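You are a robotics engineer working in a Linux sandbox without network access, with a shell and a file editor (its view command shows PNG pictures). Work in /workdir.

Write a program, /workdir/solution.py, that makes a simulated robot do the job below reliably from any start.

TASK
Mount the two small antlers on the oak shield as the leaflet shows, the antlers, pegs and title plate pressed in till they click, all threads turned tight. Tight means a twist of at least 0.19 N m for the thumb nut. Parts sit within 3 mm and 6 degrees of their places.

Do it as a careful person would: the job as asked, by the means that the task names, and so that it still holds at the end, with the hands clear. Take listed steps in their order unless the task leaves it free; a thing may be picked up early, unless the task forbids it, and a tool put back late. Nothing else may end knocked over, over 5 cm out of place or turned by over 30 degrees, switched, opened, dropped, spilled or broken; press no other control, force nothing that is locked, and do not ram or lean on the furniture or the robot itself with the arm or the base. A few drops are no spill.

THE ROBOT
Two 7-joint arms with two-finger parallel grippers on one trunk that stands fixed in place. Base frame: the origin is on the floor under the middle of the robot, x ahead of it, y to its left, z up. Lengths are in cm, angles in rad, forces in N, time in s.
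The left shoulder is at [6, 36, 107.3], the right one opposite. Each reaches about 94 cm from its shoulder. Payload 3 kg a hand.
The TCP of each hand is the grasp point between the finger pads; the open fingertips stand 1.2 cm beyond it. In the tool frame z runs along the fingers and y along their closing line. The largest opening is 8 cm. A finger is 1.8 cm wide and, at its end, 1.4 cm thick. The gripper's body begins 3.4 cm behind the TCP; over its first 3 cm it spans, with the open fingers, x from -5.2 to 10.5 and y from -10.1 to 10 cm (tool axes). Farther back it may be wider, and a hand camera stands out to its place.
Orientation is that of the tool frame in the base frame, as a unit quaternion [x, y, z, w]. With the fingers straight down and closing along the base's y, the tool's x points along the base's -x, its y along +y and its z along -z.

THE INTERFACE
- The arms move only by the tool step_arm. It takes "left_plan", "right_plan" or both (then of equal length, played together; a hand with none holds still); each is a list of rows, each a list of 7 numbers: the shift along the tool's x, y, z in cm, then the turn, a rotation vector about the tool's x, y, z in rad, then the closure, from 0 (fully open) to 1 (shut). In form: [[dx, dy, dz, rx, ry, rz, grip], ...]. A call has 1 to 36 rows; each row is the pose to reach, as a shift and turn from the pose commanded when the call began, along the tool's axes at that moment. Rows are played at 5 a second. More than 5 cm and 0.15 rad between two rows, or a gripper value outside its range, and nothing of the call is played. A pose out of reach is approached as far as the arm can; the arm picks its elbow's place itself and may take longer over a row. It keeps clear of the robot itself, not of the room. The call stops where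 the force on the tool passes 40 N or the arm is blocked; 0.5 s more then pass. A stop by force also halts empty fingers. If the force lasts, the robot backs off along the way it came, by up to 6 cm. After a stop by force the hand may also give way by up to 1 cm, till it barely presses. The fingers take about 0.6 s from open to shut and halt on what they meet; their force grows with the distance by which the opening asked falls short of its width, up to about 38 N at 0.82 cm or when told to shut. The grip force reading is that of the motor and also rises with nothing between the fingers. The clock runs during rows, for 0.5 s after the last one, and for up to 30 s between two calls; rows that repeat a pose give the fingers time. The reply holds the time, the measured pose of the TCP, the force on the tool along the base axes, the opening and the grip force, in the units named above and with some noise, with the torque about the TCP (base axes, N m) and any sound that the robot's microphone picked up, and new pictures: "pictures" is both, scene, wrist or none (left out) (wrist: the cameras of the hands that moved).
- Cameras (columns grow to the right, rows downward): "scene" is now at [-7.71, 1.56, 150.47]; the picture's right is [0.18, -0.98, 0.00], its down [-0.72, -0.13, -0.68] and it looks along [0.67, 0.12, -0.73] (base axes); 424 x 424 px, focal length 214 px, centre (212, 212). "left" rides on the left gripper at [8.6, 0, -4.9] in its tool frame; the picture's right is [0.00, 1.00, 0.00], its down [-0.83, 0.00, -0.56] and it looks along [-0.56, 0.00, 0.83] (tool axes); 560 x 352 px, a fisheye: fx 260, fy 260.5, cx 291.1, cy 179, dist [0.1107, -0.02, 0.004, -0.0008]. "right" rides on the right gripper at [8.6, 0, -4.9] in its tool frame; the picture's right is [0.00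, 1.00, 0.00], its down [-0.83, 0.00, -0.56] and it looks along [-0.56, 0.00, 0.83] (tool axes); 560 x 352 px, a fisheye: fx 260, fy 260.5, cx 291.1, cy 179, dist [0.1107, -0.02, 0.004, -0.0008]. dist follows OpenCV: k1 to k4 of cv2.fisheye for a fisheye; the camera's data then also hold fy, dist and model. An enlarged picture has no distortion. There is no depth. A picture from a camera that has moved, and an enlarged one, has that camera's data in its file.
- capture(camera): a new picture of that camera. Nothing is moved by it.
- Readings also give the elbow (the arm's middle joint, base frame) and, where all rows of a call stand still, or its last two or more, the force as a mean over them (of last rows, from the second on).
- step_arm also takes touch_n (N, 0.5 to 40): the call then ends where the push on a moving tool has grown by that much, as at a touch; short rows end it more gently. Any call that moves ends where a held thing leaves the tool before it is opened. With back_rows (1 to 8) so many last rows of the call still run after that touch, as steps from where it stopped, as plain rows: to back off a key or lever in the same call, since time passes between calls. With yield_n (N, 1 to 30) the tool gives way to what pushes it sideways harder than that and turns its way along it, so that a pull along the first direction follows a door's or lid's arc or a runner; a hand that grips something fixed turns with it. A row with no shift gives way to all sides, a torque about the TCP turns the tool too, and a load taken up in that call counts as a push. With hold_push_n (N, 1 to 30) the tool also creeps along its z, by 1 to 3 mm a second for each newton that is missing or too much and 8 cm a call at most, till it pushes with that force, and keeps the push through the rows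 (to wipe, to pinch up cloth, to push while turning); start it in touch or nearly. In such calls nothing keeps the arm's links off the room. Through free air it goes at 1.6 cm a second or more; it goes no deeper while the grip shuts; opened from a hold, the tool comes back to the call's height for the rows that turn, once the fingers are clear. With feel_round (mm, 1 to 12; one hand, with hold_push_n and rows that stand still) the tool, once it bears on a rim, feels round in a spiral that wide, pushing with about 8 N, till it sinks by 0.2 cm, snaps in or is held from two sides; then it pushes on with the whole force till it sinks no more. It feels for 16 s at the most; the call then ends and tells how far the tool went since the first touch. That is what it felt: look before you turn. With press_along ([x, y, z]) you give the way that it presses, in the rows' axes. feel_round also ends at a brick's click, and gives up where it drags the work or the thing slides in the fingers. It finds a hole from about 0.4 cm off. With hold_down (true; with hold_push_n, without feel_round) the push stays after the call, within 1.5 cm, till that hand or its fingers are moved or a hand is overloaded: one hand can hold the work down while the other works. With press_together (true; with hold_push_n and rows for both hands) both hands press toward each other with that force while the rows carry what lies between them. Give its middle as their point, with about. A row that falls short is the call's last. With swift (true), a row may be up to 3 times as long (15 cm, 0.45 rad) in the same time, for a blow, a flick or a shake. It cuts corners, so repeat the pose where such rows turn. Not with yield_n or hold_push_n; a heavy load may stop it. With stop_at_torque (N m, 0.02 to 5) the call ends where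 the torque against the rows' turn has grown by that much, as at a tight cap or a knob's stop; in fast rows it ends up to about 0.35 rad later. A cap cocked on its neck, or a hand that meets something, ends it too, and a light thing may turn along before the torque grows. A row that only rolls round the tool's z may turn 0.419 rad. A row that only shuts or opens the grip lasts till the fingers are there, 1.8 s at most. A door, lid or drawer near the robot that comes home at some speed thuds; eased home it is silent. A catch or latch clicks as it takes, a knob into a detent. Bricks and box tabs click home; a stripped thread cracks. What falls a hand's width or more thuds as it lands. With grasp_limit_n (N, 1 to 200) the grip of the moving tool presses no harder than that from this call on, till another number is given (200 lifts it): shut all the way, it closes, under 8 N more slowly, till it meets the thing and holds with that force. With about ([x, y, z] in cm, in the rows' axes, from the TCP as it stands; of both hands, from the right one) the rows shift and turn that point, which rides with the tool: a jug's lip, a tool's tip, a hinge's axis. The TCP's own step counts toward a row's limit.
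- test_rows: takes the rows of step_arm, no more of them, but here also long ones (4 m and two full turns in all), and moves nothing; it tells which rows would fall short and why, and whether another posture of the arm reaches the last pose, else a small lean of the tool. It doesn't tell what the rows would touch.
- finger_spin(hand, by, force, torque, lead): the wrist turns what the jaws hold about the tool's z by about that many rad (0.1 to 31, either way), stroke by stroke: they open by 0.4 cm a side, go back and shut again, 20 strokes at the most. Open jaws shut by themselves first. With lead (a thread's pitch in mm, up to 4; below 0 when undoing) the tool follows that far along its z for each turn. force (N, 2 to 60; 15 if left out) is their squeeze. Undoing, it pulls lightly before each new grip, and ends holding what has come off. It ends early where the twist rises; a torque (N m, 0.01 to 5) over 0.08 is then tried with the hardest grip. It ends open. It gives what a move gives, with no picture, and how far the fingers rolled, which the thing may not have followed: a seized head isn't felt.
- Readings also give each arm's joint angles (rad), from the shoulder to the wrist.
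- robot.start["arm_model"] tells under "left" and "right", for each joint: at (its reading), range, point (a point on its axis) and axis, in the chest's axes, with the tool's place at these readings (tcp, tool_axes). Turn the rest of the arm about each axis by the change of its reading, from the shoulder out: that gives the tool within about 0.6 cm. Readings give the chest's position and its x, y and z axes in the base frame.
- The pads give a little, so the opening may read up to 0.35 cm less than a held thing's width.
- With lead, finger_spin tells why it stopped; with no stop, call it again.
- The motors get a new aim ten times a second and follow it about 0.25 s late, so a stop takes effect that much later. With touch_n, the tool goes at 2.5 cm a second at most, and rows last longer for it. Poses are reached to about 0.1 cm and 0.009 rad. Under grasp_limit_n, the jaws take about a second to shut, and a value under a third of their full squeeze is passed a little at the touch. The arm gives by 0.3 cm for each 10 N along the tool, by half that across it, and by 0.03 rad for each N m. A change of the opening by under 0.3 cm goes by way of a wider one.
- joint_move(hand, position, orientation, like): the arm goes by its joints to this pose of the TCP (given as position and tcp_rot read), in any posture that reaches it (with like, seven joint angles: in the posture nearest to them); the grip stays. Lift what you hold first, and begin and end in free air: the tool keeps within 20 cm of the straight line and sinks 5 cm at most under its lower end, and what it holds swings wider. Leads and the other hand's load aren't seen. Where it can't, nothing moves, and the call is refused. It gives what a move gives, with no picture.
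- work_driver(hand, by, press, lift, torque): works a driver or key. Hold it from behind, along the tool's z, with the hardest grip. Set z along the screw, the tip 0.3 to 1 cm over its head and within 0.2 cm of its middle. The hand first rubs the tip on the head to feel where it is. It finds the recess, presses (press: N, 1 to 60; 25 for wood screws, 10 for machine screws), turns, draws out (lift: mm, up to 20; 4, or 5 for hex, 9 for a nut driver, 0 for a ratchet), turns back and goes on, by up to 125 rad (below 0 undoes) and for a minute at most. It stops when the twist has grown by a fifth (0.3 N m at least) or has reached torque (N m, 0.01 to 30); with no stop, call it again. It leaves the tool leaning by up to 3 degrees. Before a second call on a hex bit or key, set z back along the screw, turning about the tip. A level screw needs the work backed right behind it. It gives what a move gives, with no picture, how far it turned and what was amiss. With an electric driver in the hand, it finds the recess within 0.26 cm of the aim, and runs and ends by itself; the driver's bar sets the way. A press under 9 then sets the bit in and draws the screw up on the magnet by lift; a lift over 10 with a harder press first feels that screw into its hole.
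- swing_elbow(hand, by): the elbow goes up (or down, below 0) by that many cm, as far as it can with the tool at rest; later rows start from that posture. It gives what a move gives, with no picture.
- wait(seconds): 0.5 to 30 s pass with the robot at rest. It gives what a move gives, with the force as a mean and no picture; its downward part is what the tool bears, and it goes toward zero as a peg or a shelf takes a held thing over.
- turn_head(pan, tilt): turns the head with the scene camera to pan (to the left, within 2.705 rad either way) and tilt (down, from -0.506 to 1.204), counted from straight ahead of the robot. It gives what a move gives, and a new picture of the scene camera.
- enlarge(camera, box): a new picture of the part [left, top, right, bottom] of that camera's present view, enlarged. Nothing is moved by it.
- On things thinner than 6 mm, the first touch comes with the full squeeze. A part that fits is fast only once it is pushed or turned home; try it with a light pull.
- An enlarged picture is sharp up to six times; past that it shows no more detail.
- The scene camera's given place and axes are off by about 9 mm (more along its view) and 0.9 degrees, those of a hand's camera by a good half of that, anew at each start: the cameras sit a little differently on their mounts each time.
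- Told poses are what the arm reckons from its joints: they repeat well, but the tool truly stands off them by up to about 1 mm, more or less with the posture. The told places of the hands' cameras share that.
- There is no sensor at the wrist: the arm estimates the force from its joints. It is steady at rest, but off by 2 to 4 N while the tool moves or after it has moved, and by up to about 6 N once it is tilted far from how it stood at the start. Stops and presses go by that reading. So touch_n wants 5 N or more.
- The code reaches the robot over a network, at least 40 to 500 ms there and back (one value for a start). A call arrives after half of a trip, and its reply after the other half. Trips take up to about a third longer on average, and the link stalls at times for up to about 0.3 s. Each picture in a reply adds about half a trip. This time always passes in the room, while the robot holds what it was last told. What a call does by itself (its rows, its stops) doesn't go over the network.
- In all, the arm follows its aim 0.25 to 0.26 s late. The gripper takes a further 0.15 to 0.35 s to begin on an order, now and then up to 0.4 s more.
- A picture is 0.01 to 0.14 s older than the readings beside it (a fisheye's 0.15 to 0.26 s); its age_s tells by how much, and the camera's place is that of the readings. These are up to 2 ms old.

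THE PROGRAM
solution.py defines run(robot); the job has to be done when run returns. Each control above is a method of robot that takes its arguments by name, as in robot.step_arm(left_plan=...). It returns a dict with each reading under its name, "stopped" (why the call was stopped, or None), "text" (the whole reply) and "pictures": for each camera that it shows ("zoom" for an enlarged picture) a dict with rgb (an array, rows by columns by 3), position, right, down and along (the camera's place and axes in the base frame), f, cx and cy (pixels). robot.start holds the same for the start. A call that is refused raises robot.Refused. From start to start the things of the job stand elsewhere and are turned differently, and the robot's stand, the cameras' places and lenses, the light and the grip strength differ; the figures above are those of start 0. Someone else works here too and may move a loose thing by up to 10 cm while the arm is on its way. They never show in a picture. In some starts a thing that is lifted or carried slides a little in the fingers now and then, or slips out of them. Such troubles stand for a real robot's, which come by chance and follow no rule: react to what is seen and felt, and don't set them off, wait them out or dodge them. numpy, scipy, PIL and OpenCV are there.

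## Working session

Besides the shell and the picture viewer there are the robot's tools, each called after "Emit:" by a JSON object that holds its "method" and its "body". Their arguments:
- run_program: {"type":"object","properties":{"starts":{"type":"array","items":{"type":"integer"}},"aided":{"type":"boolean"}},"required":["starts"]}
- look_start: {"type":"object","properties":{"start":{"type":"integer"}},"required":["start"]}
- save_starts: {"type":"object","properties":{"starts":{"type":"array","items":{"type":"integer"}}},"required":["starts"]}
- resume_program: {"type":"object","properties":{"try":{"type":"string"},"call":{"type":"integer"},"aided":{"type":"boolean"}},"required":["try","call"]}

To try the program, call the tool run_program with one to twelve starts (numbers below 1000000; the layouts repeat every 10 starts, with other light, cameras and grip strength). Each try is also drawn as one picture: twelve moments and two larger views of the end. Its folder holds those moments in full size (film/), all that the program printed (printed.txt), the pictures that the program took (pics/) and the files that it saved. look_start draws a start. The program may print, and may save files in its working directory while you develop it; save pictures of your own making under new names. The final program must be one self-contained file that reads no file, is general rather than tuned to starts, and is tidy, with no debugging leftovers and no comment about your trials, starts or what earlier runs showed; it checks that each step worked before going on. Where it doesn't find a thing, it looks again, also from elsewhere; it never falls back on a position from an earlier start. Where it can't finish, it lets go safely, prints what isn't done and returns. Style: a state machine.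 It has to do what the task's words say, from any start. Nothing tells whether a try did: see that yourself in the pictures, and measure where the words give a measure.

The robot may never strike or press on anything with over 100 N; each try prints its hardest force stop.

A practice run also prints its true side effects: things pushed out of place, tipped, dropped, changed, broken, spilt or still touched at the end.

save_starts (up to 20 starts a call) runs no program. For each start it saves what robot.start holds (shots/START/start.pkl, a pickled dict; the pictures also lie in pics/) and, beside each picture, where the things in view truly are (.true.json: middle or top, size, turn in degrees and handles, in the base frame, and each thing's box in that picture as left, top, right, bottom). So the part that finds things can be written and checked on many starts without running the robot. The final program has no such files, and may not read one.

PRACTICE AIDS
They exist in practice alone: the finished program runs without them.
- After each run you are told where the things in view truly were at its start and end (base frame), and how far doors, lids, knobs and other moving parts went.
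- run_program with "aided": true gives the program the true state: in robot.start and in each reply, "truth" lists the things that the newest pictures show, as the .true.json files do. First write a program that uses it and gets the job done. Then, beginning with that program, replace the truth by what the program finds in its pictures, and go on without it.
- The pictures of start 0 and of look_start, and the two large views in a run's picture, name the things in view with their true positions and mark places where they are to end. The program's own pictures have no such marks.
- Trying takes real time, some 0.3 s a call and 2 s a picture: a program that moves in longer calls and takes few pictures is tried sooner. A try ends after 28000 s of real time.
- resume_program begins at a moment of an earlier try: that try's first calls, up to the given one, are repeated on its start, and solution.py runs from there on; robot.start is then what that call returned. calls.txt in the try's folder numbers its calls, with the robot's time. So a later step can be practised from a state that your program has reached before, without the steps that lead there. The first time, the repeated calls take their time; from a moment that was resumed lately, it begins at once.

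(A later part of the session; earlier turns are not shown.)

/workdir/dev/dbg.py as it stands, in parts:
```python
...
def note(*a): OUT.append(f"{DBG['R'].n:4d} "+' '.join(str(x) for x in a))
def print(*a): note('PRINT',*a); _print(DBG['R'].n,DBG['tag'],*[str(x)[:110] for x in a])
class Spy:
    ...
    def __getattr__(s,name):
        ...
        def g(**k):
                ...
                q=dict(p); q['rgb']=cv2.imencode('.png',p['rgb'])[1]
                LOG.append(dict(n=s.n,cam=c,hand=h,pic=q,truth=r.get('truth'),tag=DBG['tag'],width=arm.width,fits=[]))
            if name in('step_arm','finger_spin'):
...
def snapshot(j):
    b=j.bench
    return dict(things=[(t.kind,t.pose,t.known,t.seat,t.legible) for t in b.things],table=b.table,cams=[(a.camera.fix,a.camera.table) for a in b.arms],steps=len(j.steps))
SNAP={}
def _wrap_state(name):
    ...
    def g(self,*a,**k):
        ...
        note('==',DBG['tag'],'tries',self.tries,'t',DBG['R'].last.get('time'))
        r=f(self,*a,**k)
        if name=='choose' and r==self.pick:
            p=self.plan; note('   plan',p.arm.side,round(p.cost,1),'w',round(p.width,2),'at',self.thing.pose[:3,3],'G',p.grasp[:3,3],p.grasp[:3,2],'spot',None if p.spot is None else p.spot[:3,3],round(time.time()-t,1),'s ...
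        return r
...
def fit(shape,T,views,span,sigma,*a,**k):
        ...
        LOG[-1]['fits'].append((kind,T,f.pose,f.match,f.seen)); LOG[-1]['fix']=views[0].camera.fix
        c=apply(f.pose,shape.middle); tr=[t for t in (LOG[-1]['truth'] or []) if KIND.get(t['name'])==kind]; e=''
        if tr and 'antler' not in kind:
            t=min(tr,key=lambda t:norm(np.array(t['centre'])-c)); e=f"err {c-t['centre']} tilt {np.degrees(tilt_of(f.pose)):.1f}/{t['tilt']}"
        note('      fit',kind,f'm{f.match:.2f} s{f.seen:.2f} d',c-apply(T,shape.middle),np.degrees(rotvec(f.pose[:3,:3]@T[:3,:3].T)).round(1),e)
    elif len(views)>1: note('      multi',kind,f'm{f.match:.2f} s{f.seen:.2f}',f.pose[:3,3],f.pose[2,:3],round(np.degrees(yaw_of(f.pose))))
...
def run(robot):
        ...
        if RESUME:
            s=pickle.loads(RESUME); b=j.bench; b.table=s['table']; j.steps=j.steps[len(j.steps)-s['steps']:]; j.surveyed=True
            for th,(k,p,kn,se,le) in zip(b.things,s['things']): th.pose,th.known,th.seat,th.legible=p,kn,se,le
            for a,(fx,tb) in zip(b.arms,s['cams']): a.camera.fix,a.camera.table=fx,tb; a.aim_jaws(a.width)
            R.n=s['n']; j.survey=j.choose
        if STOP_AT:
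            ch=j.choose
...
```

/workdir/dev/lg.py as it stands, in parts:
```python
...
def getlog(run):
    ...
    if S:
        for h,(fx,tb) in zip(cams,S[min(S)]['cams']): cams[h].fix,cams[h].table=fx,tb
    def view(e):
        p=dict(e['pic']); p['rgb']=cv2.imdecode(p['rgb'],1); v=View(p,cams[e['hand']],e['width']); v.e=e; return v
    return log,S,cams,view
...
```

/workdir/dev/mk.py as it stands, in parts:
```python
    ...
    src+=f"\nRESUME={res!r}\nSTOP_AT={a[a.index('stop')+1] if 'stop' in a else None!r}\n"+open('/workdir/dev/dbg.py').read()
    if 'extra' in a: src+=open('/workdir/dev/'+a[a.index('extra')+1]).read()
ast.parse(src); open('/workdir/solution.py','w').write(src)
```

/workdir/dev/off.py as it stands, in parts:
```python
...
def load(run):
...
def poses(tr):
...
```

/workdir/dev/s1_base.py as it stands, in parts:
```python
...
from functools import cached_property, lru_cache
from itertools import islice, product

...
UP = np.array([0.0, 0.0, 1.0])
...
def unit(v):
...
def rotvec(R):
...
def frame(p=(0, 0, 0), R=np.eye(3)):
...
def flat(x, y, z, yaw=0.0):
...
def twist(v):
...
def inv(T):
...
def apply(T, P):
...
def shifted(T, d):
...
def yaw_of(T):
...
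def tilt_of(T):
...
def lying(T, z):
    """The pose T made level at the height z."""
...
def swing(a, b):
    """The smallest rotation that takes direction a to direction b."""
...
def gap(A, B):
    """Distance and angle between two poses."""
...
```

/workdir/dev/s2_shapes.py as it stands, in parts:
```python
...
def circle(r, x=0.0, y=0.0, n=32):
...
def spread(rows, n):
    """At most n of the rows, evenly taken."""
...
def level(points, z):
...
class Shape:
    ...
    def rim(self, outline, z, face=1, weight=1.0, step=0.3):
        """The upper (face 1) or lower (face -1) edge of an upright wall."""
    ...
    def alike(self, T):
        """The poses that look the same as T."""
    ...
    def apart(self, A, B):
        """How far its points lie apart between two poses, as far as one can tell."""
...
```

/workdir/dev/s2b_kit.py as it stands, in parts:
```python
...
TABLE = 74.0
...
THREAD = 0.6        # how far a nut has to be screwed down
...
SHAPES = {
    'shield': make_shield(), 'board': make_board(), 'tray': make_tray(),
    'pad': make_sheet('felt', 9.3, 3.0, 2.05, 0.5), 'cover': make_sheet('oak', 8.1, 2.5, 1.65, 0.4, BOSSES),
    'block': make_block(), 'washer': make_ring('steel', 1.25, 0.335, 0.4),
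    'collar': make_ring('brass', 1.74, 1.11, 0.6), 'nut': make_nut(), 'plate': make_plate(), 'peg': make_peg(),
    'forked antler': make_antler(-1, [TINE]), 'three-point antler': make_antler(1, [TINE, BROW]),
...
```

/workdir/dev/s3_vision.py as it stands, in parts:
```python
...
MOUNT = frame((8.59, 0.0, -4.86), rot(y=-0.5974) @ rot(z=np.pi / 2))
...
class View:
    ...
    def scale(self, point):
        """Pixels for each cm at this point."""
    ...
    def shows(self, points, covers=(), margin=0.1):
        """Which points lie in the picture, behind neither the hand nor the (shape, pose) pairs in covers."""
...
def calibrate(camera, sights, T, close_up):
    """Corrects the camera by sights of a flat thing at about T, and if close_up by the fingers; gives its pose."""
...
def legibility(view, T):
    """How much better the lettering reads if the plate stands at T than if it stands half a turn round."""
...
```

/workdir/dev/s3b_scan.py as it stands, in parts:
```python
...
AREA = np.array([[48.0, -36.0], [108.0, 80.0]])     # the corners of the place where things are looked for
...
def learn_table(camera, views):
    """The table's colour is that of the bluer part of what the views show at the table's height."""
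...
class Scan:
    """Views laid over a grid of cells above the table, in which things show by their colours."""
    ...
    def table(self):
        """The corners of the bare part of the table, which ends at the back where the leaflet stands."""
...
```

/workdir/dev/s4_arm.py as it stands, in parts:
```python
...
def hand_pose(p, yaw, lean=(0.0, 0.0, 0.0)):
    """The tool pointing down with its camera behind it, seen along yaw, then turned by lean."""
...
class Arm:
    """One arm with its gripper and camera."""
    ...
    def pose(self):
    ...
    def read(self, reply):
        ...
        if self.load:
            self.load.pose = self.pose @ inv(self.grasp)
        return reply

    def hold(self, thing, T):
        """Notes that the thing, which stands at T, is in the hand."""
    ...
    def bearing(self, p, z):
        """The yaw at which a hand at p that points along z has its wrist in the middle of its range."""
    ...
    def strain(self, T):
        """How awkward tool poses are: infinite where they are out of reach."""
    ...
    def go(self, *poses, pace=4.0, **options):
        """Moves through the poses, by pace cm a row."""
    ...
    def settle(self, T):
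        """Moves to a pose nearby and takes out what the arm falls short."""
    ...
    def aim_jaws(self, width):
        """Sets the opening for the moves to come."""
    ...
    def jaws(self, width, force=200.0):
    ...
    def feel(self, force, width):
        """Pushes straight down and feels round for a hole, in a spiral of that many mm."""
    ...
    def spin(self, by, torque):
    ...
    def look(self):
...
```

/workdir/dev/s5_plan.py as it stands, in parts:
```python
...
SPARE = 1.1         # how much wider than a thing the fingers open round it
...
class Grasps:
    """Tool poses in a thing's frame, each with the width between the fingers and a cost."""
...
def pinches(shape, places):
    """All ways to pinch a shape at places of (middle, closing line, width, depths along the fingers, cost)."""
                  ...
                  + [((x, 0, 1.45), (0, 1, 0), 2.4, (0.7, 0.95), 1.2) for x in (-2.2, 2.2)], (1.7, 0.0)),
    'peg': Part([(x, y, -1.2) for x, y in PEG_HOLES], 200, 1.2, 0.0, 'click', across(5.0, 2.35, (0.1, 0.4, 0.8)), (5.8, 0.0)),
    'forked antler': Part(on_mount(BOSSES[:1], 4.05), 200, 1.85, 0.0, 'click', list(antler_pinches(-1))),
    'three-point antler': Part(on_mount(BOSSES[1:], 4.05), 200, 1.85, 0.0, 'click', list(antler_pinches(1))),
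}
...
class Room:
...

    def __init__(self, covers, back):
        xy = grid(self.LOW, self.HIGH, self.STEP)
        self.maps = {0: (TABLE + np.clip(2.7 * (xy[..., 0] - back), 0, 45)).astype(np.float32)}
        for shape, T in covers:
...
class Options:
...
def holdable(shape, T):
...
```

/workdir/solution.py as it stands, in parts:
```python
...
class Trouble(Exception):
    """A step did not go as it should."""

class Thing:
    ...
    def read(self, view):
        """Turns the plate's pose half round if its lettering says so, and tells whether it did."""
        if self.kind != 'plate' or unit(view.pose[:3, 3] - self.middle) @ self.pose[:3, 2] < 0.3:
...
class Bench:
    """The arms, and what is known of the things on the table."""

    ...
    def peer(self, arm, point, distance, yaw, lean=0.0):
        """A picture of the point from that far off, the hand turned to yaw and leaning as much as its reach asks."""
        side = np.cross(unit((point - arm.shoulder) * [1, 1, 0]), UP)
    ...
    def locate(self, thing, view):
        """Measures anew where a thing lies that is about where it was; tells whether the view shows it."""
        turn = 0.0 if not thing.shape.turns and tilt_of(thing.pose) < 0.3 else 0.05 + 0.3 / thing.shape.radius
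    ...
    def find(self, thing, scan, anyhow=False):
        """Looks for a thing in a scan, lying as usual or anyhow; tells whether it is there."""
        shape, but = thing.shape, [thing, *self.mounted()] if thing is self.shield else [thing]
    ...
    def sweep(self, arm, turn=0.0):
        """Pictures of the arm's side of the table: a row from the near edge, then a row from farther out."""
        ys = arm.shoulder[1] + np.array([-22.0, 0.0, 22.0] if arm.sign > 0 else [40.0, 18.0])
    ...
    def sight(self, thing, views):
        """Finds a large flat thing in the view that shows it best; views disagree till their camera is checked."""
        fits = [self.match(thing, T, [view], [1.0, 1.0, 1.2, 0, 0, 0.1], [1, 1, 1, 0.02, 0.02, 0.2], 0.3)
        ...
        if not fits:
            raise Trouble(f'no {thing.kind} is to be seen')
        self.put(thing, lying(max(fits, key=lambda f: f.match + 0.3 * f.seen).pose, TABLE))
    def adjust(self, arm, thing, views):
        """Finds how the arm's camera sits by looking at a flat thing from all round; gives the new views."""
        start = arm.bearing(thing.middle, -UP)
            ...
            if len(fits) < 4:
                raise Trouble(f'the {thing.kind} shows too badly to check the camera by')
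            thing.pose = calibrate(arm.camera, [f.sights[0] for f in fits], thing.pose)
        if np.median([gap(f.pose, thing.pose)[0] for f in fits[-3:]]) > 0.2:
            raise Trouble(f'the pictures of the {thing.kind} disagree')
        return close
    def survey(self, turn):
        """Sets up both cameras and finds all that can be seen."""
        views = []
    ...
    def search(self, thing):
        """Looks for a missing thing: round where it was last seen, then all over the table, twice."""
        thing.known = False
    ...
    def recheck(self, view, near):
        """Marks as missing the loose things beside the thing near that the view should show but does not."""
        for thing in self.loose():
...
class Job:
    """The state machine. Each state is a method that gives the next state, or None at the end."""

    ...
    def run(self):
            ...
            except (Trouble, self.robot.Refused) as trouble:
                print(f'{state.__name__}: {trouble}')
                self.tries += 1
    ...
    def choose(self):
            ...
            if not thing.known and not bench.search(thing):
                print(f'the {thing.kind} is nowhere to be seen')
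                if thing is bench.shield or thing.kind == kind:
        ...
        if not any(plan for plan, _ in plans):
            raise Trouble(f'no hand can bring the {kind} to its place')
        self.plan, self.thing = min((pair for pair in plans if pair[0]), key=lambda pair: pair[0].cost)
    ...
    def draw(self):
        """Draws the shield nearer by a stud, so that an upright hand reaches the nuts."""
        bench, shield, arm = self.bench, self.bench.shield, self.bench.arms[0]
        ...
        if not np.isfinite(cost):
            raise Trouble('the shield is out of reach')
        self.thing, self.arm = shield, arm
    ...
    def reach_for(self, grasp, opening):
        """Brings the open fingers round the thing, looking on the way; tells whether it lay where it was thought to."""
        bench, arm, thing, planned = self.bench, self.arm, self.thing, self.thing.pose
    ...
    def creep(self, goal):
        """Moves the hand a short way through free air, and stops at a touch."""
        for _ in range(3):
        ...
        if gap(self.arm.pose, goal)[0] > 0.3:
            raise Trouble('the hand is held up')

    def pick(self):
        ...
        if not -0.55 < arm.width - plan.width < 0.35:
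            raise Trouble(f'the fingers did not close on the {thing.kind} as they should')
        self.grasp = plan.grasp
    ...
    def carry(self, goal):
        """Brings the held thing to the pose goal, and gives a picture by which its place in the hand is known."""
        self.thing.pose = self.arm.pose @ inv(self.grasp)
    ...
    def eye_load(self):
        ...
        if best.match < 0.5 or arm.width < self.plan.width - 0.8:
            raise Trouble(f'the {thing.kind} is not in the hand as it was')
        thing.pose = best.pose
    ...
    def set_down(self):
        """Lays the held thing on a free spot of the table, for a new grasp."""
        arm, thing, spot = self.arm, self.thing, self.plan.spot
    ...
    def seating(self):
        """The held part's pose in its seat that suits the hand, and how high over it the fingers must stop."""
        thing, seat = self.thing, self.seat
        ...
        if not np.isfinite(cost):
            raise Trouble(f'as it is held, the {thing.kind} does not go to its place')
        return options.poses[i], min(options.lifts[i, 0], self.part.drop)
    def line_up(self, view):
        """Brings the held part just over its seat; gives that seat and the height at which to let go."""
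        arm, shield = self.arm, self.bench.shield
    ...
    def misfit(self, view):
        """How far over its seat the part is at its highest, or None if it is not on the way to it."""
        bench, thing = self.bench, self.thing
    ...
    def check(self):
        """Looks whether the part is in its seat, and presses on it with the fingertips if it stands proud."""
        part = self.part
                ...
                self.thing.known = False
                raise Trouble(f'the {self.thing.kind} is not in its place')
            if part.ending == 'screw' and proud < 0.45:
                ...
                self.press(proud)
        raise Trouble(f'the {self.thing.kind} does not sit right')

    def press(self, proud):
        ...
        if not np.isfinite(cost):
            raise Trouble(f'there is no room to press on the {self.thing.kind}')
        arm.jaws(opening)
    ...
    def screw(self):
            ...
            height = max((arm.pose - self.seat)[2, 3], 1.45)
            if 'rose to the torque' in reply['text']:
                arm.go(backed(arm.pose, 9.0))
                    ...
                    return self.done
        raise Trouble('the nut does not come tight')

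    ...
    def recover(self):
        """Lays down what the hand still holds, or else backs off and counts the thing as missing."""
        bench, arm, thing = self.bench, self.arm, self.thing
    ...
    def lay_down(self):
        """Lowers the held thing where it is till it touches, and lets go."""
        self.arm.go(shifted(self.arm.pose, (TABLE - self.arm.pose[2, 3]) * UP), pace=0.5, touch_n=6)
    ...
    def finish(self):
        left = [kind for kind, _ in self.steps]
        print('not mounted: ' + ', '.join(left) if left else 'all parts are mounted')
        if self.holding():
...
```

```bash
cd /workdir/dev && cat > s6_bench.py <<'E'


# ---------------------------------------------------------------- the bench

KIT = ['shield', 'board', 'block', 'forked antler', 'three-point antler', 'pad', 'cover', 'tray', 'plate',
       'collar', 'collar', 'nut', 'nut', 'washer', 'washer', 'peg', 'peg', 'peg']     # large things first
GOOD = 0.62         # the share of a thing's edges that must agree with a picture


class Trouble(Exception):
    """A step did not go as it should."""


class Thing:
    def __init__(self, kind):
        self.kind, self.shape = kind, SHAPES[kind]
        self.pose = None            # where it was last seen
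        self.known = False          # whether it is taken to be there still
        self.seat = None            # its pose on the shield, once it is mounted
        self.legible = 0.0          # for the plate: how sure it is that its lettering runs along its x

    @property
    def middle(self):
        return apply(self.pose, self.shape.middle)

    def read(self, view):
        """Turns the plate's pose half round if its lettering says so, and tells whether it did."""
        if self.kind != 'plate' or unit(view.pose[:3, 3] - self.middle) @ self.pose[:3, 2] < 0.3:
            return False
        self.legible += legibility(view, self.pose) * min(1.0, view.scale(self.middle) / 12)
        if self.legible >= 0:
            return False
        self.pose, self.legible = self.pose @ flat(0, 0, 0, np.pi), -self.legible
        return True


def backed(hand, by):
    return hand @ flat(0, 0, -by)


class Bench:
    """The arms, and what is known of the things on the table."""

    def __init__(self, robot):
        self.arms = [Arm(robot, side, robot.start) for side in ('left', 'right')]
        self.things = [Thing(kind) for kind in KIT]
        self.shield, self.board = self.things[:2]
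        self.table = AREA

    def covers(self, *but):
        but = [*but, *(arm.load for arm in self.arms)]
        return [(thing.shape, thing.pose) for thing in self.things if thing.known and thing not in but]

    def room(self, *but, floor=0.0):
        return Room(self.covers(*but), self.table[1, 0], floor)

    def airspace(self):
        """The room for long moves, which stay over anything that may have been put in the way unseen."""
        return self.room(floor=6.0 if self.shield.known else 15.0)

    def mounted(self):
        return [thing for thing in self.things if thing.seat is not None]

    def loose(self):
        return [thing for thing in self.things if thing.seat is None and thing.kind in PARTS]

    def put(self, thing, T):
        thing.pose, thing.known = T, True
        for part in self.mounted() if thing is self.shield else ():
            part.pose = T @ part.seat

    # moving

    def lifts(self, arm, room, hands):
        """How far the hand with its load has to rise from each of some poses to be well clear."""
        lifts = room.hand_lifts(arm, hands, np.full(len(hands), min(arm.width, 8.0)), 3.0, (1.6,))[0]
        if arm.load:
            held = apply(inv(arm.grasp), arm.load.shape.body)
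            lifts = np.maximum(lifts, room.lift(np.array([apply(T, held) for T in hands]), 2.0))
        return lifts + 1.5

    def travel(self, arm, goal):
        """Brings the hand over all that stands in the way to the pose goal, with the other hand out of the way."""
        for other in self.arms:
            if other is not arm:
                self.park(other)
        self.cruise(arm, goal)

    def cruise(self, arm, goal):
        way = np.array([arm.pose] + arm.way([goal], 2.0))
        lifts = self.lifts(arm, self.airspace() if norm((goal - arm.pose)[:2, 3]) > 4 else self.room(), way)
        height = (way[:, 2, 3] + lifts).max()
        corners = [shifted(T, max(height - T[2, 3], 0) * UP) for T in (arm.pose, goal)] if lifts.max() > 0 else []
        stops = [T for T, end in zip(corners, (arm.pose, goal)) if gap(T, end)[0] > 0.1]
        stopped = arm.go(*stops, goal, pace=3.0 if arm.load else 4.5)['stopped']
        if stopped:
            raise Trouble(stopped)
        if gap(arm.pose, goal)[0] > 0.3 or gap(arm.pose, goal)[1] > 0.03:
            arm.settle(goal)

    def park(self, arm):
        home = hand_pose(arm.shoulder + [36.0, 0.0, -4.0], 0.0)
        if gap(arm.pose, home)[0] > 3:
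            self.cruise(arm, home)

    def peer(self, arm, point, distance, yaw, lean=0.0):
        """A picture of the point from that far off, the hand turned to yaw and leaning as much as its reach asks."""
        side, room = np.cross(unit((point - arm.shoulder) * [1, 1, 0]), UP), self.airspace()
        for turn, more in product((0.0, 0.4, -0.4), (0.0, 0.15, 0.3, 0.45, 0.6)):
            T = hand_pose((0, 0, 0), yaw + turn, min(lean + more, 0.7) * side)
            T = shifted(T, point - apply(T @ MOUNT, [0, 0, distance]))
            T = shifted(T, max(self.lifts(arm, room, T[None]).item(), 0) * UP)
            if arm.strain(T) < 2.5:
                if not arm.load:
                    arm.aim_jaws(8.0)
                self.travel(arm, T)
                return [arm.look()]
        return []

    def circle_round(self, arm, point, distance, turns):
        """Pictures of a point from several sides, each taken when it is asked for."""
        for turn in turns:
            yield from self.peer(arm, point, distance, arm.bearing(point, -UP) + turn)

    # seeing

    def match(self, thing, T, views, span, sigma, step=0.2, pivot=None):
        riders = self.mounted() if thing is self.shield else []
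        return fit(thing.shape, T, views, span, sigma, pivot, self.covers(thing, *riders), step,
                   [(part.shape, part.seat) for part in riders])

    def locate(self, thing, view):
        """Measures anew where a thing lies that is about where it was; tells whether the view shows it."""
        shield = thing is self.shield
        turn = 0.0 if not thing.shape.turns and tilt_of(thing.pose) < 0.3 else 0.05 + 0.3 / thing.shape.radius
        sigma = [0.5, 0.5, 0.05, 0.004, 0.004, 0.1] if shield else [0.5, 0.5, 0.04, 0.015, 0.015, turn]
        best = self.match(thing, thing.pose, [view], [0.3, 0.3, 0, 0, 0, 0.2 * turn], sigma)
        if best.match < 0.7:
            wide = self.match(thing, thing.pose, [view], [1.6, 1.6, 0, 0, 0, 1.5 * turn], sigma)
            best = wide if wide.match > best.match + 0.05 else best
        if best.match < (0.48 if shield else GOOD) or best.seen < 0.2:
            return False
        self.put(thing, lying(best.pose, TABLE) if shield else best.pose)
        return True

    def find(self, thing, scan, anyhow=False):
        """Looks for a thing in a scan, lying as usual or anyhow; tells whether it is there."""
        shape, shield = thing.shape, thing is self.shield
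        covers = self.covers(thing, *(self.mounted() if shield else ()))
        reach, turn = 2.4 if shield else 0.8, 0.12 * (shape.turns > 0 or anyhow)
        if thing.kind == 'tray':
            guesses = [(0.5, flat(*sheet.pose[:2, 3], TABLE, yaw_of(sheet.pose)) @ flat(0, y, 0))
                       for sheet in self.things if sheet.kind in ('pad', 'cover') and sheet.known for y in (-4.5, 4.5)]
        else:
            guesses = scan.guesses(shape, covers, shape.ups if anyhow else shape.ups[:1],
                                   (0, 1.6) if thing.kind in ('pad', 'cover') else (0,), 8 if anyhow else 4)
        if shield:
            guesses += [(score, shifted(thing.pose, apply(T, shape.middle) - thing.middle)) for score, T in guesses[:3]]
        found = []
        for score, T in guesses:
            points = apply(T, spread(shape.body, 20))
            views = sorted(scan.views, key=lambda view: -view.shows(points, covers).mean() * view.scale(T[:3, 3]))[:4]
            best = self.match(thing, T, views, [reach, reach, 0, 0, 0, turn], [1, 1, 0.05, 0.01, 0.01, 0.2], 0.25)
            if thing.kind in PARTS and (anyhow or thing.kind == 'plate' or 'antler' in thing.kind):
                free = self.match(thing, best.pose, views, [0.6, 0.6, 0.9, 0, 0, 0], [1, 1, 0.6, 0.1, 0.1, 0.2], 0.25)
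                if anyhow and free.match < 0.85:
                    free = self.match(thing, free.pose, views, [0.3, 0.3, 0.3, 0.3, 0.3, 0], [1, 1, 1, 0.3, 0.3, 0.3], 0.25)
                best = free if free.match > best.match + 0.03 else best
            if best.match > (0.48 if shield else GOOD) and best.seen > 0.3:
                found.append((score + best.match, best.pose, views))
        if found:
            _, T, views = max(found, key=lambda entry: entry[0])
            self.put(thing, T if thing.kind in PARTS else lying(T, TABLE))
            thing.legible = 0.0
            for view in views:
                thing.read(view)
        return bool(found)

    def sweep(self, arm, turn=0.0):
        """Pictures of the arm's side of the table: a row from the near edge, then a row from farther out."""
        ys = arm.shoulder[1] + np.array([-22.0, 0.0, 22.0] if arm.sign > 0 else [40.0, 18.0])
        spots = [((71.0, y, TABLE), 36.0, turn, 0.0) for y in ys]
        spots += [((77.0, y, TABLE), 34.0, turn + np.pi, 0.5) for y in ys[::-1]]
        return [view for point, *rest in spots for view in self.peer(arm, np.array(point), *rest)]

    def sight(self, thing, views):
        """Finds a large flat thing in the view that shows it best; views disagree till their camera is checked."""
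        fits = [self.match(thing, T, [view], [1.0, 1.0, 1.2, 0, 0, 0.1], [1, 1, 1, 0.02, 0.02, 0.2], 0.3)
                for view in views for _, T in Scan([view], AREA).guesses(thing.shape, (), [UP], (0,), 3)]
        fits = [f for f in fits if f.seen > 0.6 and f.match > GOOD]
        if not fits:
            raise Trouble(f'no {thing.kind} is to be seen')
        self.put(thing, lying(max(fits, key=lambda f: f.match + 0.3 * f.seen).pose, TABLE))

    def adjust(self, arm, thing, views):
        """Finds how the arm's camera sits by looking at a flat thing from all round; gives the new views."""
        close = list(self.circle_round(arm, thing.middle, 20.0, (-2.3, -0.8, 0.7, 2.2)))
        for reach, lift in ((3.0, 2.0), (1.0, 0.5), (0.3, 0.0), (0.0, 0.0)):
            fits = [self.match(thing, thing.pose, [view], [reach, reach, lift, 0, 0, 0.015 * reach],
                               [1, 1, 1, 0.02, 0.02, 0.05], 0.3) for view in views + close]
            fits = [f for f in fits if f.seen > 0.5 and f.match > 0.5]
            if len(fits) < 4:
                raise Trouble(f'the {thing.kind} shows too badly to check the camera by')
            thing.pose = calibrate(arm.camera, [f.sights[0] for f in fits], thing.pose, not lift)
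        if np.median([gap(f.pose, thing.pose)[0] for f in fits[-3:]]) > 0.2:
            raise Trouble(f'the pictures of the {thing.kind} disagree')
        return close

    def survey(self, turn):
        """Sets up both cameras and finds all that can be seen."""
        views = []
        for thing in self.things:
            thing.known = False
        for arm, mark in zip(self.arms, (self.shield, self.board)):
            own = self.sweep(arm, turn)
            learn_table(arm.camera, own)
            self.sight(mark, own)
            views += own + self.adjust(arm, mark, own)
        self.table = Scan(views, AREA).table()
        scan = Scan(views, self.table + [[-1], [1]])
        for thing in self.things[2:]:
            self.find(thing, scan)

    def nearest_arm(self, point):
        return min(self.arms, key=lambda arm: norm(arm.shoulder - point) - 8 * arm.sign)

    def search(self, thing):
        """Looks for a missing thing: round where it was last seen, then all over the table, twice."""
        thing.known, bounds = False, self.table + [[-1], [1]]
        if thing.pose is not None:
            point = np.r_[np.clip(thing.middle[:2], *(self.table + [[4], [-4]])), TABLE + 1]
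            views = list(self.circle_round(self.nearest_arm(point), point, 25.0, (2.0, 0.0, -2.0)))
            if views and self.find(thing, Scan(views, np.clip(point[:2] + [[-24], [24]], *bounds)), True):
                return True
        for turn in (0.0, 1.3):
            if self.find(thing, Scan([view for arm in self.arms for view in self.sweep(arm, turn)], bounds), True):
                return True
        return False

    def recheck(self, view, near):
        """Marks as missing the loose things beside the thing near that the view should show but does not."""
        for thing in self.loose():
            if thing.known and thing is not near and norm(thing.middle - near.middle) < 12 + thing.shape.radius:
                still = self.match(thing, thing.pose, [view], [0.4, 0.4, 0, 0, 0, 0], [0.5, 0.5, 0.1, 0.02, 0.02, 0.05])
                thing.known = still.match > 0.35 or still.seen < 0.85
E
cat > s7_job.py <<'E'


# ---------------------------------------------------------------- the job

TIGHT = 0.25        # N m; the nuts need 0.19
TRIES = 10          # plans for each part


class Job:
    """The state machine. Each state is a method that gives the next state, or None at the end."""

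    def __init__(self, robot):
        self.robot, self.bench = robot, Bench(robot)
        self.steps = [(kind, seat) for kind, part in PARTS.items() for seat in part.seats]
        self.tries = 0
        self.surveyed = False
        self.thing = self.plan = None
        self.arm = self.bench.arms[0]

    def run(self):
        state = self.survey
        while state:
            try:
                state = state()
            except (Trouble, self.robot.Refused) as trouble:
                print(f'{state.__name__}: {trouble}')
                self.tries += 1
                state = None if state == self.finish else self.recover if self.tries < TRIES else self.finish

    @property
    def part(self):
        return PARTS[self.steps[0][0]]

    @property
    def seat(self):
        return self.bench.shield.pose @ self.steps[0][1]

    def height(self):
        return (self.thing.pose - self.seat)[2, 3]

    def astray(self, thing, seat):
        """How far the thing is from standing straight over the seat."""
        return thing.shape.apart(thing.pose, shifted(seat, (thing.pose - seat)[2, 3] * UP))

    # deciding

    def survey(self):
        self.bench.survey(0.5 * self.tries)
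        self.surveyed, self.tries = True, 0
        return self.choose

    def find_missing(self):
        """Looks for all that is missing, and tells whether the next step can be taken."""
        bench = self.bench
        for thing in [bench.shield] + bench.loose():
            if not thing.known and thing is not self.arm.load and not bench.search(thing):
                print(f'the {thing.kind} is nowhere to be seen')
                if thing is bench.shield or thing.kind == self.steps[0][0]:
                    return False
        return True

    def choose(self):
        bench = self.bench
        if not self.steps or self.tries >= TRIES or not self.find_missing():
            return self.finish
        kind = self.steps[0][0]
        screwing = any(kind == 'nut' for kind, _ in self.steps)
        if overreach(bench.arms[0], bench.shield.pose).max() > (0.6 if screwing else 3.0):
            return self.draw
        things = [thing for thing in bench.loose() if thing.kind == kind]
        plans = [(plan_part(bench.arms, bench.room(thing), bench.table, kind, thing.pose, self.seat), thing)
                 for thing in things]
        if any(plan for plan, _ in plans):
            self.plan, self.thing = min((pair for pair in plans if pair[0]), key=lambda pair: pair[0].cost)
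            return self.pick
        near = sorted(bench.loose(), key=lambda other: norm(other.middle - things[0].middle) - other.shape.radius)
        self.tries += 1
        if any(self.plan_aside(other, []) for other in near[:3] if other.known):
            return self.pick
        self.thing = things[0]
        raise Trouble(f'no hand can bring the {kind} to its place')

    def plan_aside(self, thing, barred):
        """Plans to move a thing to a free spot outside the (shape, pose) pairs barred; tells whether it can be."""
        bench, left = self.bench, self.bench.arms[0]
        picks = first_holds(bench.arms, bench.room(thing), thing.kind, thing.pose, 60)
        room = Room(bench.covers() + barred, bench.table[1, 0])
        up = max(thing.shape.ups, key=lambda up: unit(up) @ thing.pose[2, :3])
        up = thing.pose[2, :3] if not thing.shape.turns and tilt_of(thing.pose) > 1 else up
        self.thing, self.plan = thing, plan_relay(picks, room, bench.table, thing.kind, thing.pose, up, [(left, None)])
        return self.plan is not None

    def draw(self):
        """Draws the shield nearer by a stud, so that an upright hand reaches the nuts."""
        bench, shield = self.bench, self.bench.shield
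        arm = self.arm = bench.arms[0]
        self.tries += 1
        stud, shift, way = plan_draw(arm, shield.pose, bench.room(shield, *bench.mounted(), *bench.loose()),
                                     bench.room(shield, *bench.mounted()))
        swept = [(shield.shape, T) for T in way[::-2]]
        for thing in bench.loose():
            if thing.known and Room(swept, np.inf).lift(apply(thing.pose, thing.shape.body) * [1, 1, 0] + TABLE * UP, 1.0) > 0.1:
                if self.plan_aside(thing, swept):
                    return self.pick
        nuts = [part for part in bench.mounted() if part.kind == 'nut' and norm(part.seat[:2, 3] - stud[:2]) < 1]
        places = [(stud, level(line, 0)[0], 2.4 if nuts else 0.6, (0.0, 0.4, 0.8), 0.0) for line in circle(1, n=24)[:12]]
        ends = [Options(arm, bench.room(shield, *nuts), [T], pinches(shield.shape, places), 2.0)
                for T in (shield.pose, shifted(shield.pose, shift))]
        ends[0].costs += ends[1].costs
        cost, _, k = ends[0].best()
        if not np.isfinite(cost):
            raise Trouble('the shield is out of reach')
        self.thing, grasps = shield, ends[0].grasps
        if self.reach_for(grasps.poses[k], grasps.widths[k] + 2.0):
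            arm.jaws(0.0, 30)
            arm.go(shifted(arm.pose, shift), pace=0.4, touch_n=15)
            bench.put(shield, way[-1])
            self.let_go(grasps.widths[k] + 2.0)
            shield.known = bench.locate(shield, arm.look())
        return self.choose

    # fetching

    def reach_for(self, grasp, opening):
        """Brings the open fingers round the thing, looking on the way; tells whether it lay where it was thought to."""
        bench, arm, thing, planned = self.bench, self.arm, self.thing, self.thing.pose
        arm.aim_jaws(opening)
        bench.travel(arm, backed(planned @ grasp, 9.0))
        for back in (3.5, 0.0, None):
            view, others = arm.look(), [other for other in bench.loose() if other.known]
            thing.known = bench.locate(thing, view)
            if thing.known and back and not self.tries:
                bench.recheck(view, thing)
            turned = thing.known and thing.read(view)
            if turned or gap(planned @ grasp, thing.pose @ grasp)[0] > 0.6 or not all(
                    other.known for other in (thing, *others)):
                arm.go(backed(planned @ grasp, 9.0))
                self.tries += 1
                return False
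            if back is not None or gap(arm.pose, thing.pose @ grasp)[0] > 0.12:
                self.creep(backed(thing.pose @ grasp, back or 0.0), 0.3 if back else 0.08)
        return True

    def creep(self, goal, within):
        """Moves the hand a short way through free air, and stops at a touch."""
        for _ in range(3):
            self.arm.go(goal, pace=0.5, touch_n=8)
            if gap(self.arm.pose, goal)[0] < within:
                return
        if gap(self.arm.pose, goal)[0] > 0.3:
            raise Trouble('the hand is held up')

    def pick(self):
        thing, plan = self.thing, self.plan
        arm = self.arm = plan.arm
        options = Options(arm, self.bench.room(thing), holdable(thing.shape, thing.pose),
                          Grasps([plan.grasp], [plan.width], [0]))
        thing.pose = options.poses[options.best()[1]]
        if not self.reach_for(plan.grasp, plan.width + SPARE):
            return self.choose
        arm.jaws(0.0, PARTS[thing.kind].squeeze)
        if not -0.55 < arm.width - plan.width < 0.35:
            raise Trouble(f'the fingers did not close on the {thing.kind} as they should')
        off = (inv(arm.pose) @ thing.pose @ plan.grasp)[1, 3]
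        arm.hold(thing, shifted(thing.pose, -off * arm.pose[:3, 1]))
        arm.clicked = False
        return self.insert if plan.spot is None else self.set_down

    def carry(self, goal):
        """Brings the held thing to the pose goal, and gives a picture by which its place in the hand is known."""
        self.bench.travel(self.arm, goal @ self.arm.grasp)
        return self.eye_load()

    def eye_load(self):
        """Measures how the thing sits between the fingers, where it may have slid; gives the picture."""
        arm, thing, view = self.arm, self.thing, self.arm.look()
        if not arm.load or arm.width < self.plan.width - 0.8:
            arm.load = None
            raise Trouble(f'the {thing.kind} has left the hand')
        view.load, pivot = (), backed(arm.pose, -0.5)
        twisty = 0.08 * ('antler' in thing.kind)
        sigma = np.array([0.3, 0.08, 0.1, 0.02 + twisty, 0.1, 0.02 + twisty])
        best = fit(thing.shape, thing.pose, [view], [0.2, 0.1, 0.1, twisty, 0.04 + twisty, twisty], sigma, pivot, step=0.1)
        if best.match < 0.7:
            wide = fit(thing.shape, thing.pose, [view], [1.2, 0, 1.2, 2 * twisty, 0.5, 2 * twisty], 4 * sigma, pivot,
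                       step=0.12)
            best = wide if wide.match > best.match + 0.15 else best
        self.seen = best.match > 0.45
        if self.seen:
            thing.pose = best.pose
            thing.read(view)
            arm.hold(thing, thing.pose)
        view.load = [(thing.shape, inv(arm.grasp))]
        return view

    def let_go(self, opening):
        self.arm.load = None
        self.arm.jaws(opening)
        self.arm.go(backed(self.arm.pose, 2.0), backed(self.arm.pose, 9.0), pace=1.5)

    def set_down(self):
        """Lays the held thing on a free spot of the table, for a new grasp."""
        arm, thing, spot = self.arm, self.thing, self.plan.spot
        self.bench.recheck(self.carry(shifted(spot, 2.5 * UP)), thing)
        if gap(thing.pose, spot)[1] > 2.5:
            spot = spot @ flat(0, 0, 0, np.pi)
        hand = spot @ arm.grasp
        if self.seen:
            arm.settle(shifted(hand, 1.0 * UP))
        arm.go(shifted(hand, -0.3 * UP), pace=0.15, touch_n=5)
        thing.pose = spot
        self.let_go(self.plan.width + 0.7)
        thing.known = self.bench.locate(thing, arm.look())
        self.tries += 1
        return self.choose

    # mounting

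    def seating(self, loyalty):
        """The held part's pose in its seat that suits the hand, and how high over it the fingers must stop."""
        thing, seat = self.thing, self.seat
        if not thing.shape.turns:
            seat = frame(seat[:3, 3], swing(thing.pose[:3, 2], UP) @ thing.pose[:3, :3])
        options = Options(self.arm, self.bench.room(), seatings(thing.kind, seat),
                          Grasps([self.arm.grasp], [self.plan.width], [0]), 0.7, self.part.drop + 0.25)
        options.costs += [[loyalty * gap(T, thing.pose)[1]] for T in options.poses]
        cost, i, _ = options.best()
        if not np.isfinite(cost):
            raise Trouble(f'as it is held, the {thing.kind} does not go to its place')
        return options.poses[i], min(options.lifts[i, 0], self.part.drop)

    def see_shield(self, view):
        """Measures the shield anew, and tells whether the view showed it; if not, it is looked for."""
        if self.bench.locate(self.bench.shield, view):
            return True
        if not self.bench.search(self.bench.shield):
            raise Trouble('the shield is nowhere to be seen')
        return False

    def line_up(self, view):
        """Brings the held part just over its seat; gives that seat and the height at which to let go."""
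        arm, thing = self.arm, self.thing
        for _ in range(6):
            if not self.seen:
                raise Trouble(f'the {thing.kind} is not in the hand as it was')
            seat, lift = self.seating(2.0 * self.see_shield(view))
            over = shifted(seat, (self.part.entry + 0.45) * UP)
            shift, turn = gap(thing.pose, over)
            if shift > 2.0 or turn > 0.25:
                view = self.carry(shifted(over, 0.5 * UP))
                continue
            near = self.astray(thing, seat) < 0.4
            arm.settle(over @ arm.grasp)
            if near:
                return seat, lift
            view = self.eye_load()
        raise Trouble(f'the {thing.kind} cannot be brought over its place')

    def lower(self, lift):
        """Lowers the part to lift over its seat, feeling for the way if it bears on the rim."""
        arm, felt = self.arm, False
        for _ in range(3):
            if arm.clicked or not arm.load or self.height() < lift + 0.12:
                return
            if arm.go(shifted(arm.pose, (lift - self.height()) * UP), pace=0.25, touch_n=6)['stopped'] and arm.load:
                if self.height() > self.part.entry - 0.35 and not felt:
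                    arm.feel(8.0, 3.0)
                    felt = True
                elif self.part.ending == 'click':
                    return

    def insert(self):
        arm, part, thing = self.arm, self.part, self.thing
        view = self.carry(shifted(self.seating(0.0)[0], (part.entry + 1.0) * UP))
        for _ in range(4):
            seat, lift = self.line_up(view)
            for stage in [part.entry - 0.9, lift] if part.entry > 3 else [lift]:
                self.lower(stage)
                if arm.clicked:
                    return self.release
                self.bench.locate(self.bench.shield, self.eye_load())
                limit = part.entry - 0.35 if part.ending == 'click' else stage + 0.35
                if self.height() > limit or self.astray(thing, frame(self.seat[:3, 3], seat[:3, :3])) > 0.6:
                    break
            else:
                return self.push_home if part.ending == 'click' else self.release
            arm.go(shifted(arm.pose, max(part.entry + 1.0 - self.height(), 0.7) * UP), pace=1.0)
            view = self.eye_load()
        raise Trouble(f'the {thing.kind} does not go into its place')

    def push_home(self):
        arm = self.arm
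        for force in (20, 27, 34):
            if not arm.clicked:
                arm.go(shifted(arm.pose, -(self.height() + 0.04 * force) * UP), pace=0.15, touch_n=force)
        return self.release

    def release(self):
        self.let_go(self.plan.width + 0.7)
        return self.check

    def misfit(self):
        """How far over its seat the part is at its highest, or None if it is not on the way to it."""
        bench, thing, arm = self.bench, self.thing, self.arm
        for view in chain([arm.look()], bench.circle_round(arm, self.seat[:3, 3], 20.0, (1.5, -1.5))):
            if self.see_shield(view):
                seat = min(thing.shape.alike(self.seat), key=lambda T: gap(T, thing.pose)[1])
                fits = [bench.match(thing, shifted(seat, up * UP), [view], [0, 0, up, 0, tilt, 0],
                                    [0.06, 0.06, 0.5, 0.03, 0.05, 0.02], 0.1, shifted(seat, up * UP))
                        for up, tilt in ((0, 0), (self.part.entry / 2, 0.1))]
                best = fits[1] if fits[1].match > fits[0].match + 0.06 else fits[0]
                if best.match > 0.5:
                    thing.pose = best.pose
                    return (apply(best.pose, thing.shape.body) - apply(seat, thing.shape.body))[:, 2].max()
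        return None

    def check(self):
        """Looks whether the part is in its seat, and presses on it with the fingertips if it stands proud."""
        part = self.part
        for presses in range(3):
            proud = self.misfit()
            if proud is None:
                raise Trouble(f'the {self.thing.kind} is not in its place')
            if part.ending == 'screw' and proud < 0.45:
                return self.screw
            if proud < 0.35 and (part.ending == 'rest' or presses == 2) or self.arm.clicked and proud < 0.6:
                return self.done
            if presses < 2 and part.top:
                self.press(proud, 10 if part.ending == 'rest' else 25 + 8 * presses)
        raise Trouble(f'the {self.thing.kind} does not sit right')

    def press(self, proud, force):
        arm, (height, opening) = self.arm, self.part.top
        tips = [hand_pose(height * UP, yaw) @ twist([0, 0, 0, 0, lean, 0]) @ flat(np.clip(4 * lean, -0.8, 0.8), 0, -1.2)
                for yaw in np.arange(12) * np.pi / 6 for lean in np.arange(-0.6, 0.7, 0.15)]
        options = Options(arm, self.bench.room(self.thing), [self.seat],
                          Grasps(tips, [opening] * len(tips), [0] * len(tips)), 0.0)
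        cost, _, k = options.best()
        if not np.isfinite(cost):
            raise Trouble(f'there is no room to press on the {self.thing.kind}')
        arm.jaws(opening)
        self.bench.travel(arm, shifted(options.hands[0, k], (proud + 1.0) * UP))
        arm.go(shifted(options.hands[0, k], -(0.3 + 0.04 * force) * UP), pace=0.15, touch_n=force)
        arm.go(backed(arm.pose, 9.0))
        arm.jaws(5.0)

    def screw(self):
        """Spins the nut down with an upright hand, centred anew each time, till it twice takes the twist asked for."""
        bench, nut = self.bench, self.thing
        arm = self.arm = bench.arms[0]
        height, tight = 1.85, 0
        for _ in range(9):
            point = apply(self.seat, height * UP)
            hand = hand_pose(point, arm.bearing(point, -UP))
            arm.aim_jaws(3.6)
            if gap(arm.pose, hand)[0] > 1.5:
                nut.pose = self.seat
                bench.travel(arm, backed(hand, 3.0))
            if self.see_shield(arm.look()):
                self.creep(frame(apply(self.seat, height * UP), hand[:3, :3]), 0.08)
                reply = arm.spin(2.0 if tight else 15.0, TIGHT)
                height = np.clip((arm.pose - self.seat)[2, 3], 1.45, 1.85)
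                tight = tight + 1 if 'rose to the torque' in reply['text'] else 0
            if tight >= 2:
                arm.go(backed(arm.pose, 9.0))
                proud = self.misfit()
                if proud is not None and proud < -0.3:
                    return self.done
        raise Trouble('the nut does not come tight')

    def done(self):
        kind, seat = self.steps.pop(0)
        self.thing.seat = shifted(seat, -THREAD * UP) if kind == 'nut' else seat
        self.thing.known = True
        self.bench.put(self.bench.shield, self.bench.shield.pose)
        self.thing, self.tries, self.arm.clicked = None, 0, False
        return self.choose

    # when things go wrong

    def recover(self):
        """Lays down what the hand still holds, or else backs off and counts the thing as missing."""
        bench, arm, thing = self.bench, self.arm, self.thing
        if not self.surveyed:
            self.tries += 2
            return self.survey
        if arm.load and arm.clicked:
            return self.release
        if arm.load:
            self.find_missing()
            held = [(arm, Grasps([arm.grasp], [self.plan.width], [0]))]
            for up in thing.shape.ups:
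                plan = plan_relay(held, bench.room(), bench.table, thing.kind, thing.pose, up, [(arm, None)])
                if plan:
                    self.plan = plan
                    return self.set_down
            self.lay_down()
        else:
            self.let_go(arm.width + 1.0)
        if thing:
            thing.known = False
        return self.choose

    def lay_down(self):
        """Lowers the held thing where it is till it touches, and lets go."""
        self.arm.go(shifted(self.arm.pose, (TABLE - self.arm.pose[2, 3]) * UP), pace=0.5, touch_n=6)
        self.let_go(self.arm.width + 1.0)

    def finish(self):
        left = [kind for kind, _ in self.steps]
        print('not mounted: ' + ', '.join(left) if left else 'all parts are mounted')
        if self.arm.load:
            self.lay_down()
        for arm in self.bench.arms:
            self.bench.park(arm)
        return None


def run(robot):
    Job(robot).run()
E
python3 - <<'E'
def sub(f,pairs):
    s=open(f).read()
    for a,b in pairs:
        assert s.count(a)==1,(f,a,s.count(a))
        s=s.replace(a,b)
    open(f,'w').write(s)
sub('s1_base.py',[('import islice, product','import chain, islice, product')])
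sub('s7_job.py',[("        self.arm = self.bench.arms[0]\n\n    def run","        self.arm = self.bench.arms[0]\n        self.seen = False           # whether the last picture showed how the held thing sits\n\n    def run")])
sub('s5_plan.py',[("def __init__(self, covers, back):","def __init__(self, covers, back, floor=0.0):"),("(xy[..., 0] - back), 0, 45))","(xy[..., 0] - back), floor, 45))"),
("across(5.0, 2.35, (0.1, 0.4, 0.8)), (5.8, 0.0))","across(5.0, 2.35, (0.1, 0.4, 0.8))\n                + across(3.2, 1.3, (0.0, 0.4, 0.7), cost=4.0), (5.8, 0.0))")])
sub('s4_arm.py',[("""            self.load.pose = self.pose @ inv(self.grasp)
""","""            self.load.pose = self.pose @ inv(self.grasp)
            if 'left the tool' in reply['text']:
                self.load = None
""")])
sub('dbg.py',[("width=arm.width,fits=[])","width=arm.width,fits=[],load=[(arm.load.kind,inv(arm.grasp))] if arm.load else [])"),
("(a.camera.fix,a.camera.table) for a in b.arms]","(a.camera.fix,a.camera.table,a.camera.rise) for a in b.arms]"),
("for a,(fx,tb) in zip(b.arms,s['cams']): a.camera.fix,a.camera.table=fx,tb;","for a,(fx,tb,ri) in zip(b.arms,s['cams']): a.camera.fix,a.camera.table,a.camera.rise=fx,tb,ri;"),
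("        if STOP_AT:","        if ONLY: j.steps=[s for s in j.steps if s[0][:3] in ONLY]\n        if STOP_AT:"),
("c=apply(f.pose,shape.middle); tr=","c=apply(f.pose,shape.middle if kind!='shield' else [0,.77,3.5]); tr="),
("s{f.seen:.2f} d',c-apply(T,shape.middle)","s{f.seen:.2f} d',apply(f.pose,shape.middle)-apply(T,shape.middle)"),
("j.steps=j.steps[len(j.steps)-s['steps']:]","j.steps=[t for t in j.steps if not ONLY or t[0][:3] in ONLY]; j.steps=j.steps[len(j.steps)-s['steps']:]"),
("        r=f(self,*a,**k)\n        if name=='choose' and","        r=f(self,*a,**k)\n        if name=='survey': note('   cams',[(x.camera.fix[:3,3],np.degrees(rotvec(x.camera.fix[:3,:3])),round(x.camera.rise,2)) for x in self.bench.arms],'unknown',[t.kind for t in self.bench.things if not t.known])\n        if name=='choose' and"),
])
sub('mk.py',[("    if 'extra' in a","    src+=f\"ONLY={a[a.index('only')+1].split(',') if 'only' in a else None!r}\\n\"\n    if 'extra' in a")])
sub('lg.py',[("for h,(fx,tb) in zip(cams,S[min(S)]['cams']): cams[h].fix,cams[h].table=fx,tb","for h,c in zip(cams,S[min(S)]['cams']): cams[h].fix,cams[h].table,cams[h].rise=(*c,0.0)[:3]"),
("e['width']); v.e=e","e['width'],[(SHAPES[k],T) for k,T in e.get('load',[])]); v.e=e")])
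E
cat > u7.py <<'E'
from lg import *
import time
log,S,cams,view=getlog('017_start20'); n0=min(S)
class B(Bench):
    def __init__(s): s.things=[Thing(k) for k in KIT]; s.shield,s.board=s.things[:2]; s.table=AREA; s.arms=[]
b=B()
for h,th in zip(cams,(b.shield,b.board)):
    cams[h].fix=np.eye(4); V=[view(e) for e in log if e['n']<=n0 and e['hand']==h]; t=time.time()
    class A: camera=cams[h]
    b.sight(th,V[:-4]); b.circle_round=lambda *a:V[-4:]; b.adjust(A,th,V[:-4]); print(h,cams[h].fix[:3,3],np.degrees(rotvec(cams[h].fix[:3,:3])),cams[h].rise,th.pose[:3,3],time.time()-t)
E
python3 u7.py; python3 mk.py only pad,blo,for,thr
```

```text
left [-0.767  0.647 -0.613] [-0.312 -0.193  0.125] 0.11676605289817678 [70.941 26.613 74.   ] 3.9886693954467773
right [-0.235 -0.205  0.247] [0.03  0.207 0.158] -0.09849114826366343 [67.002 -1.495 74.   ] 3.4958817958831787
```

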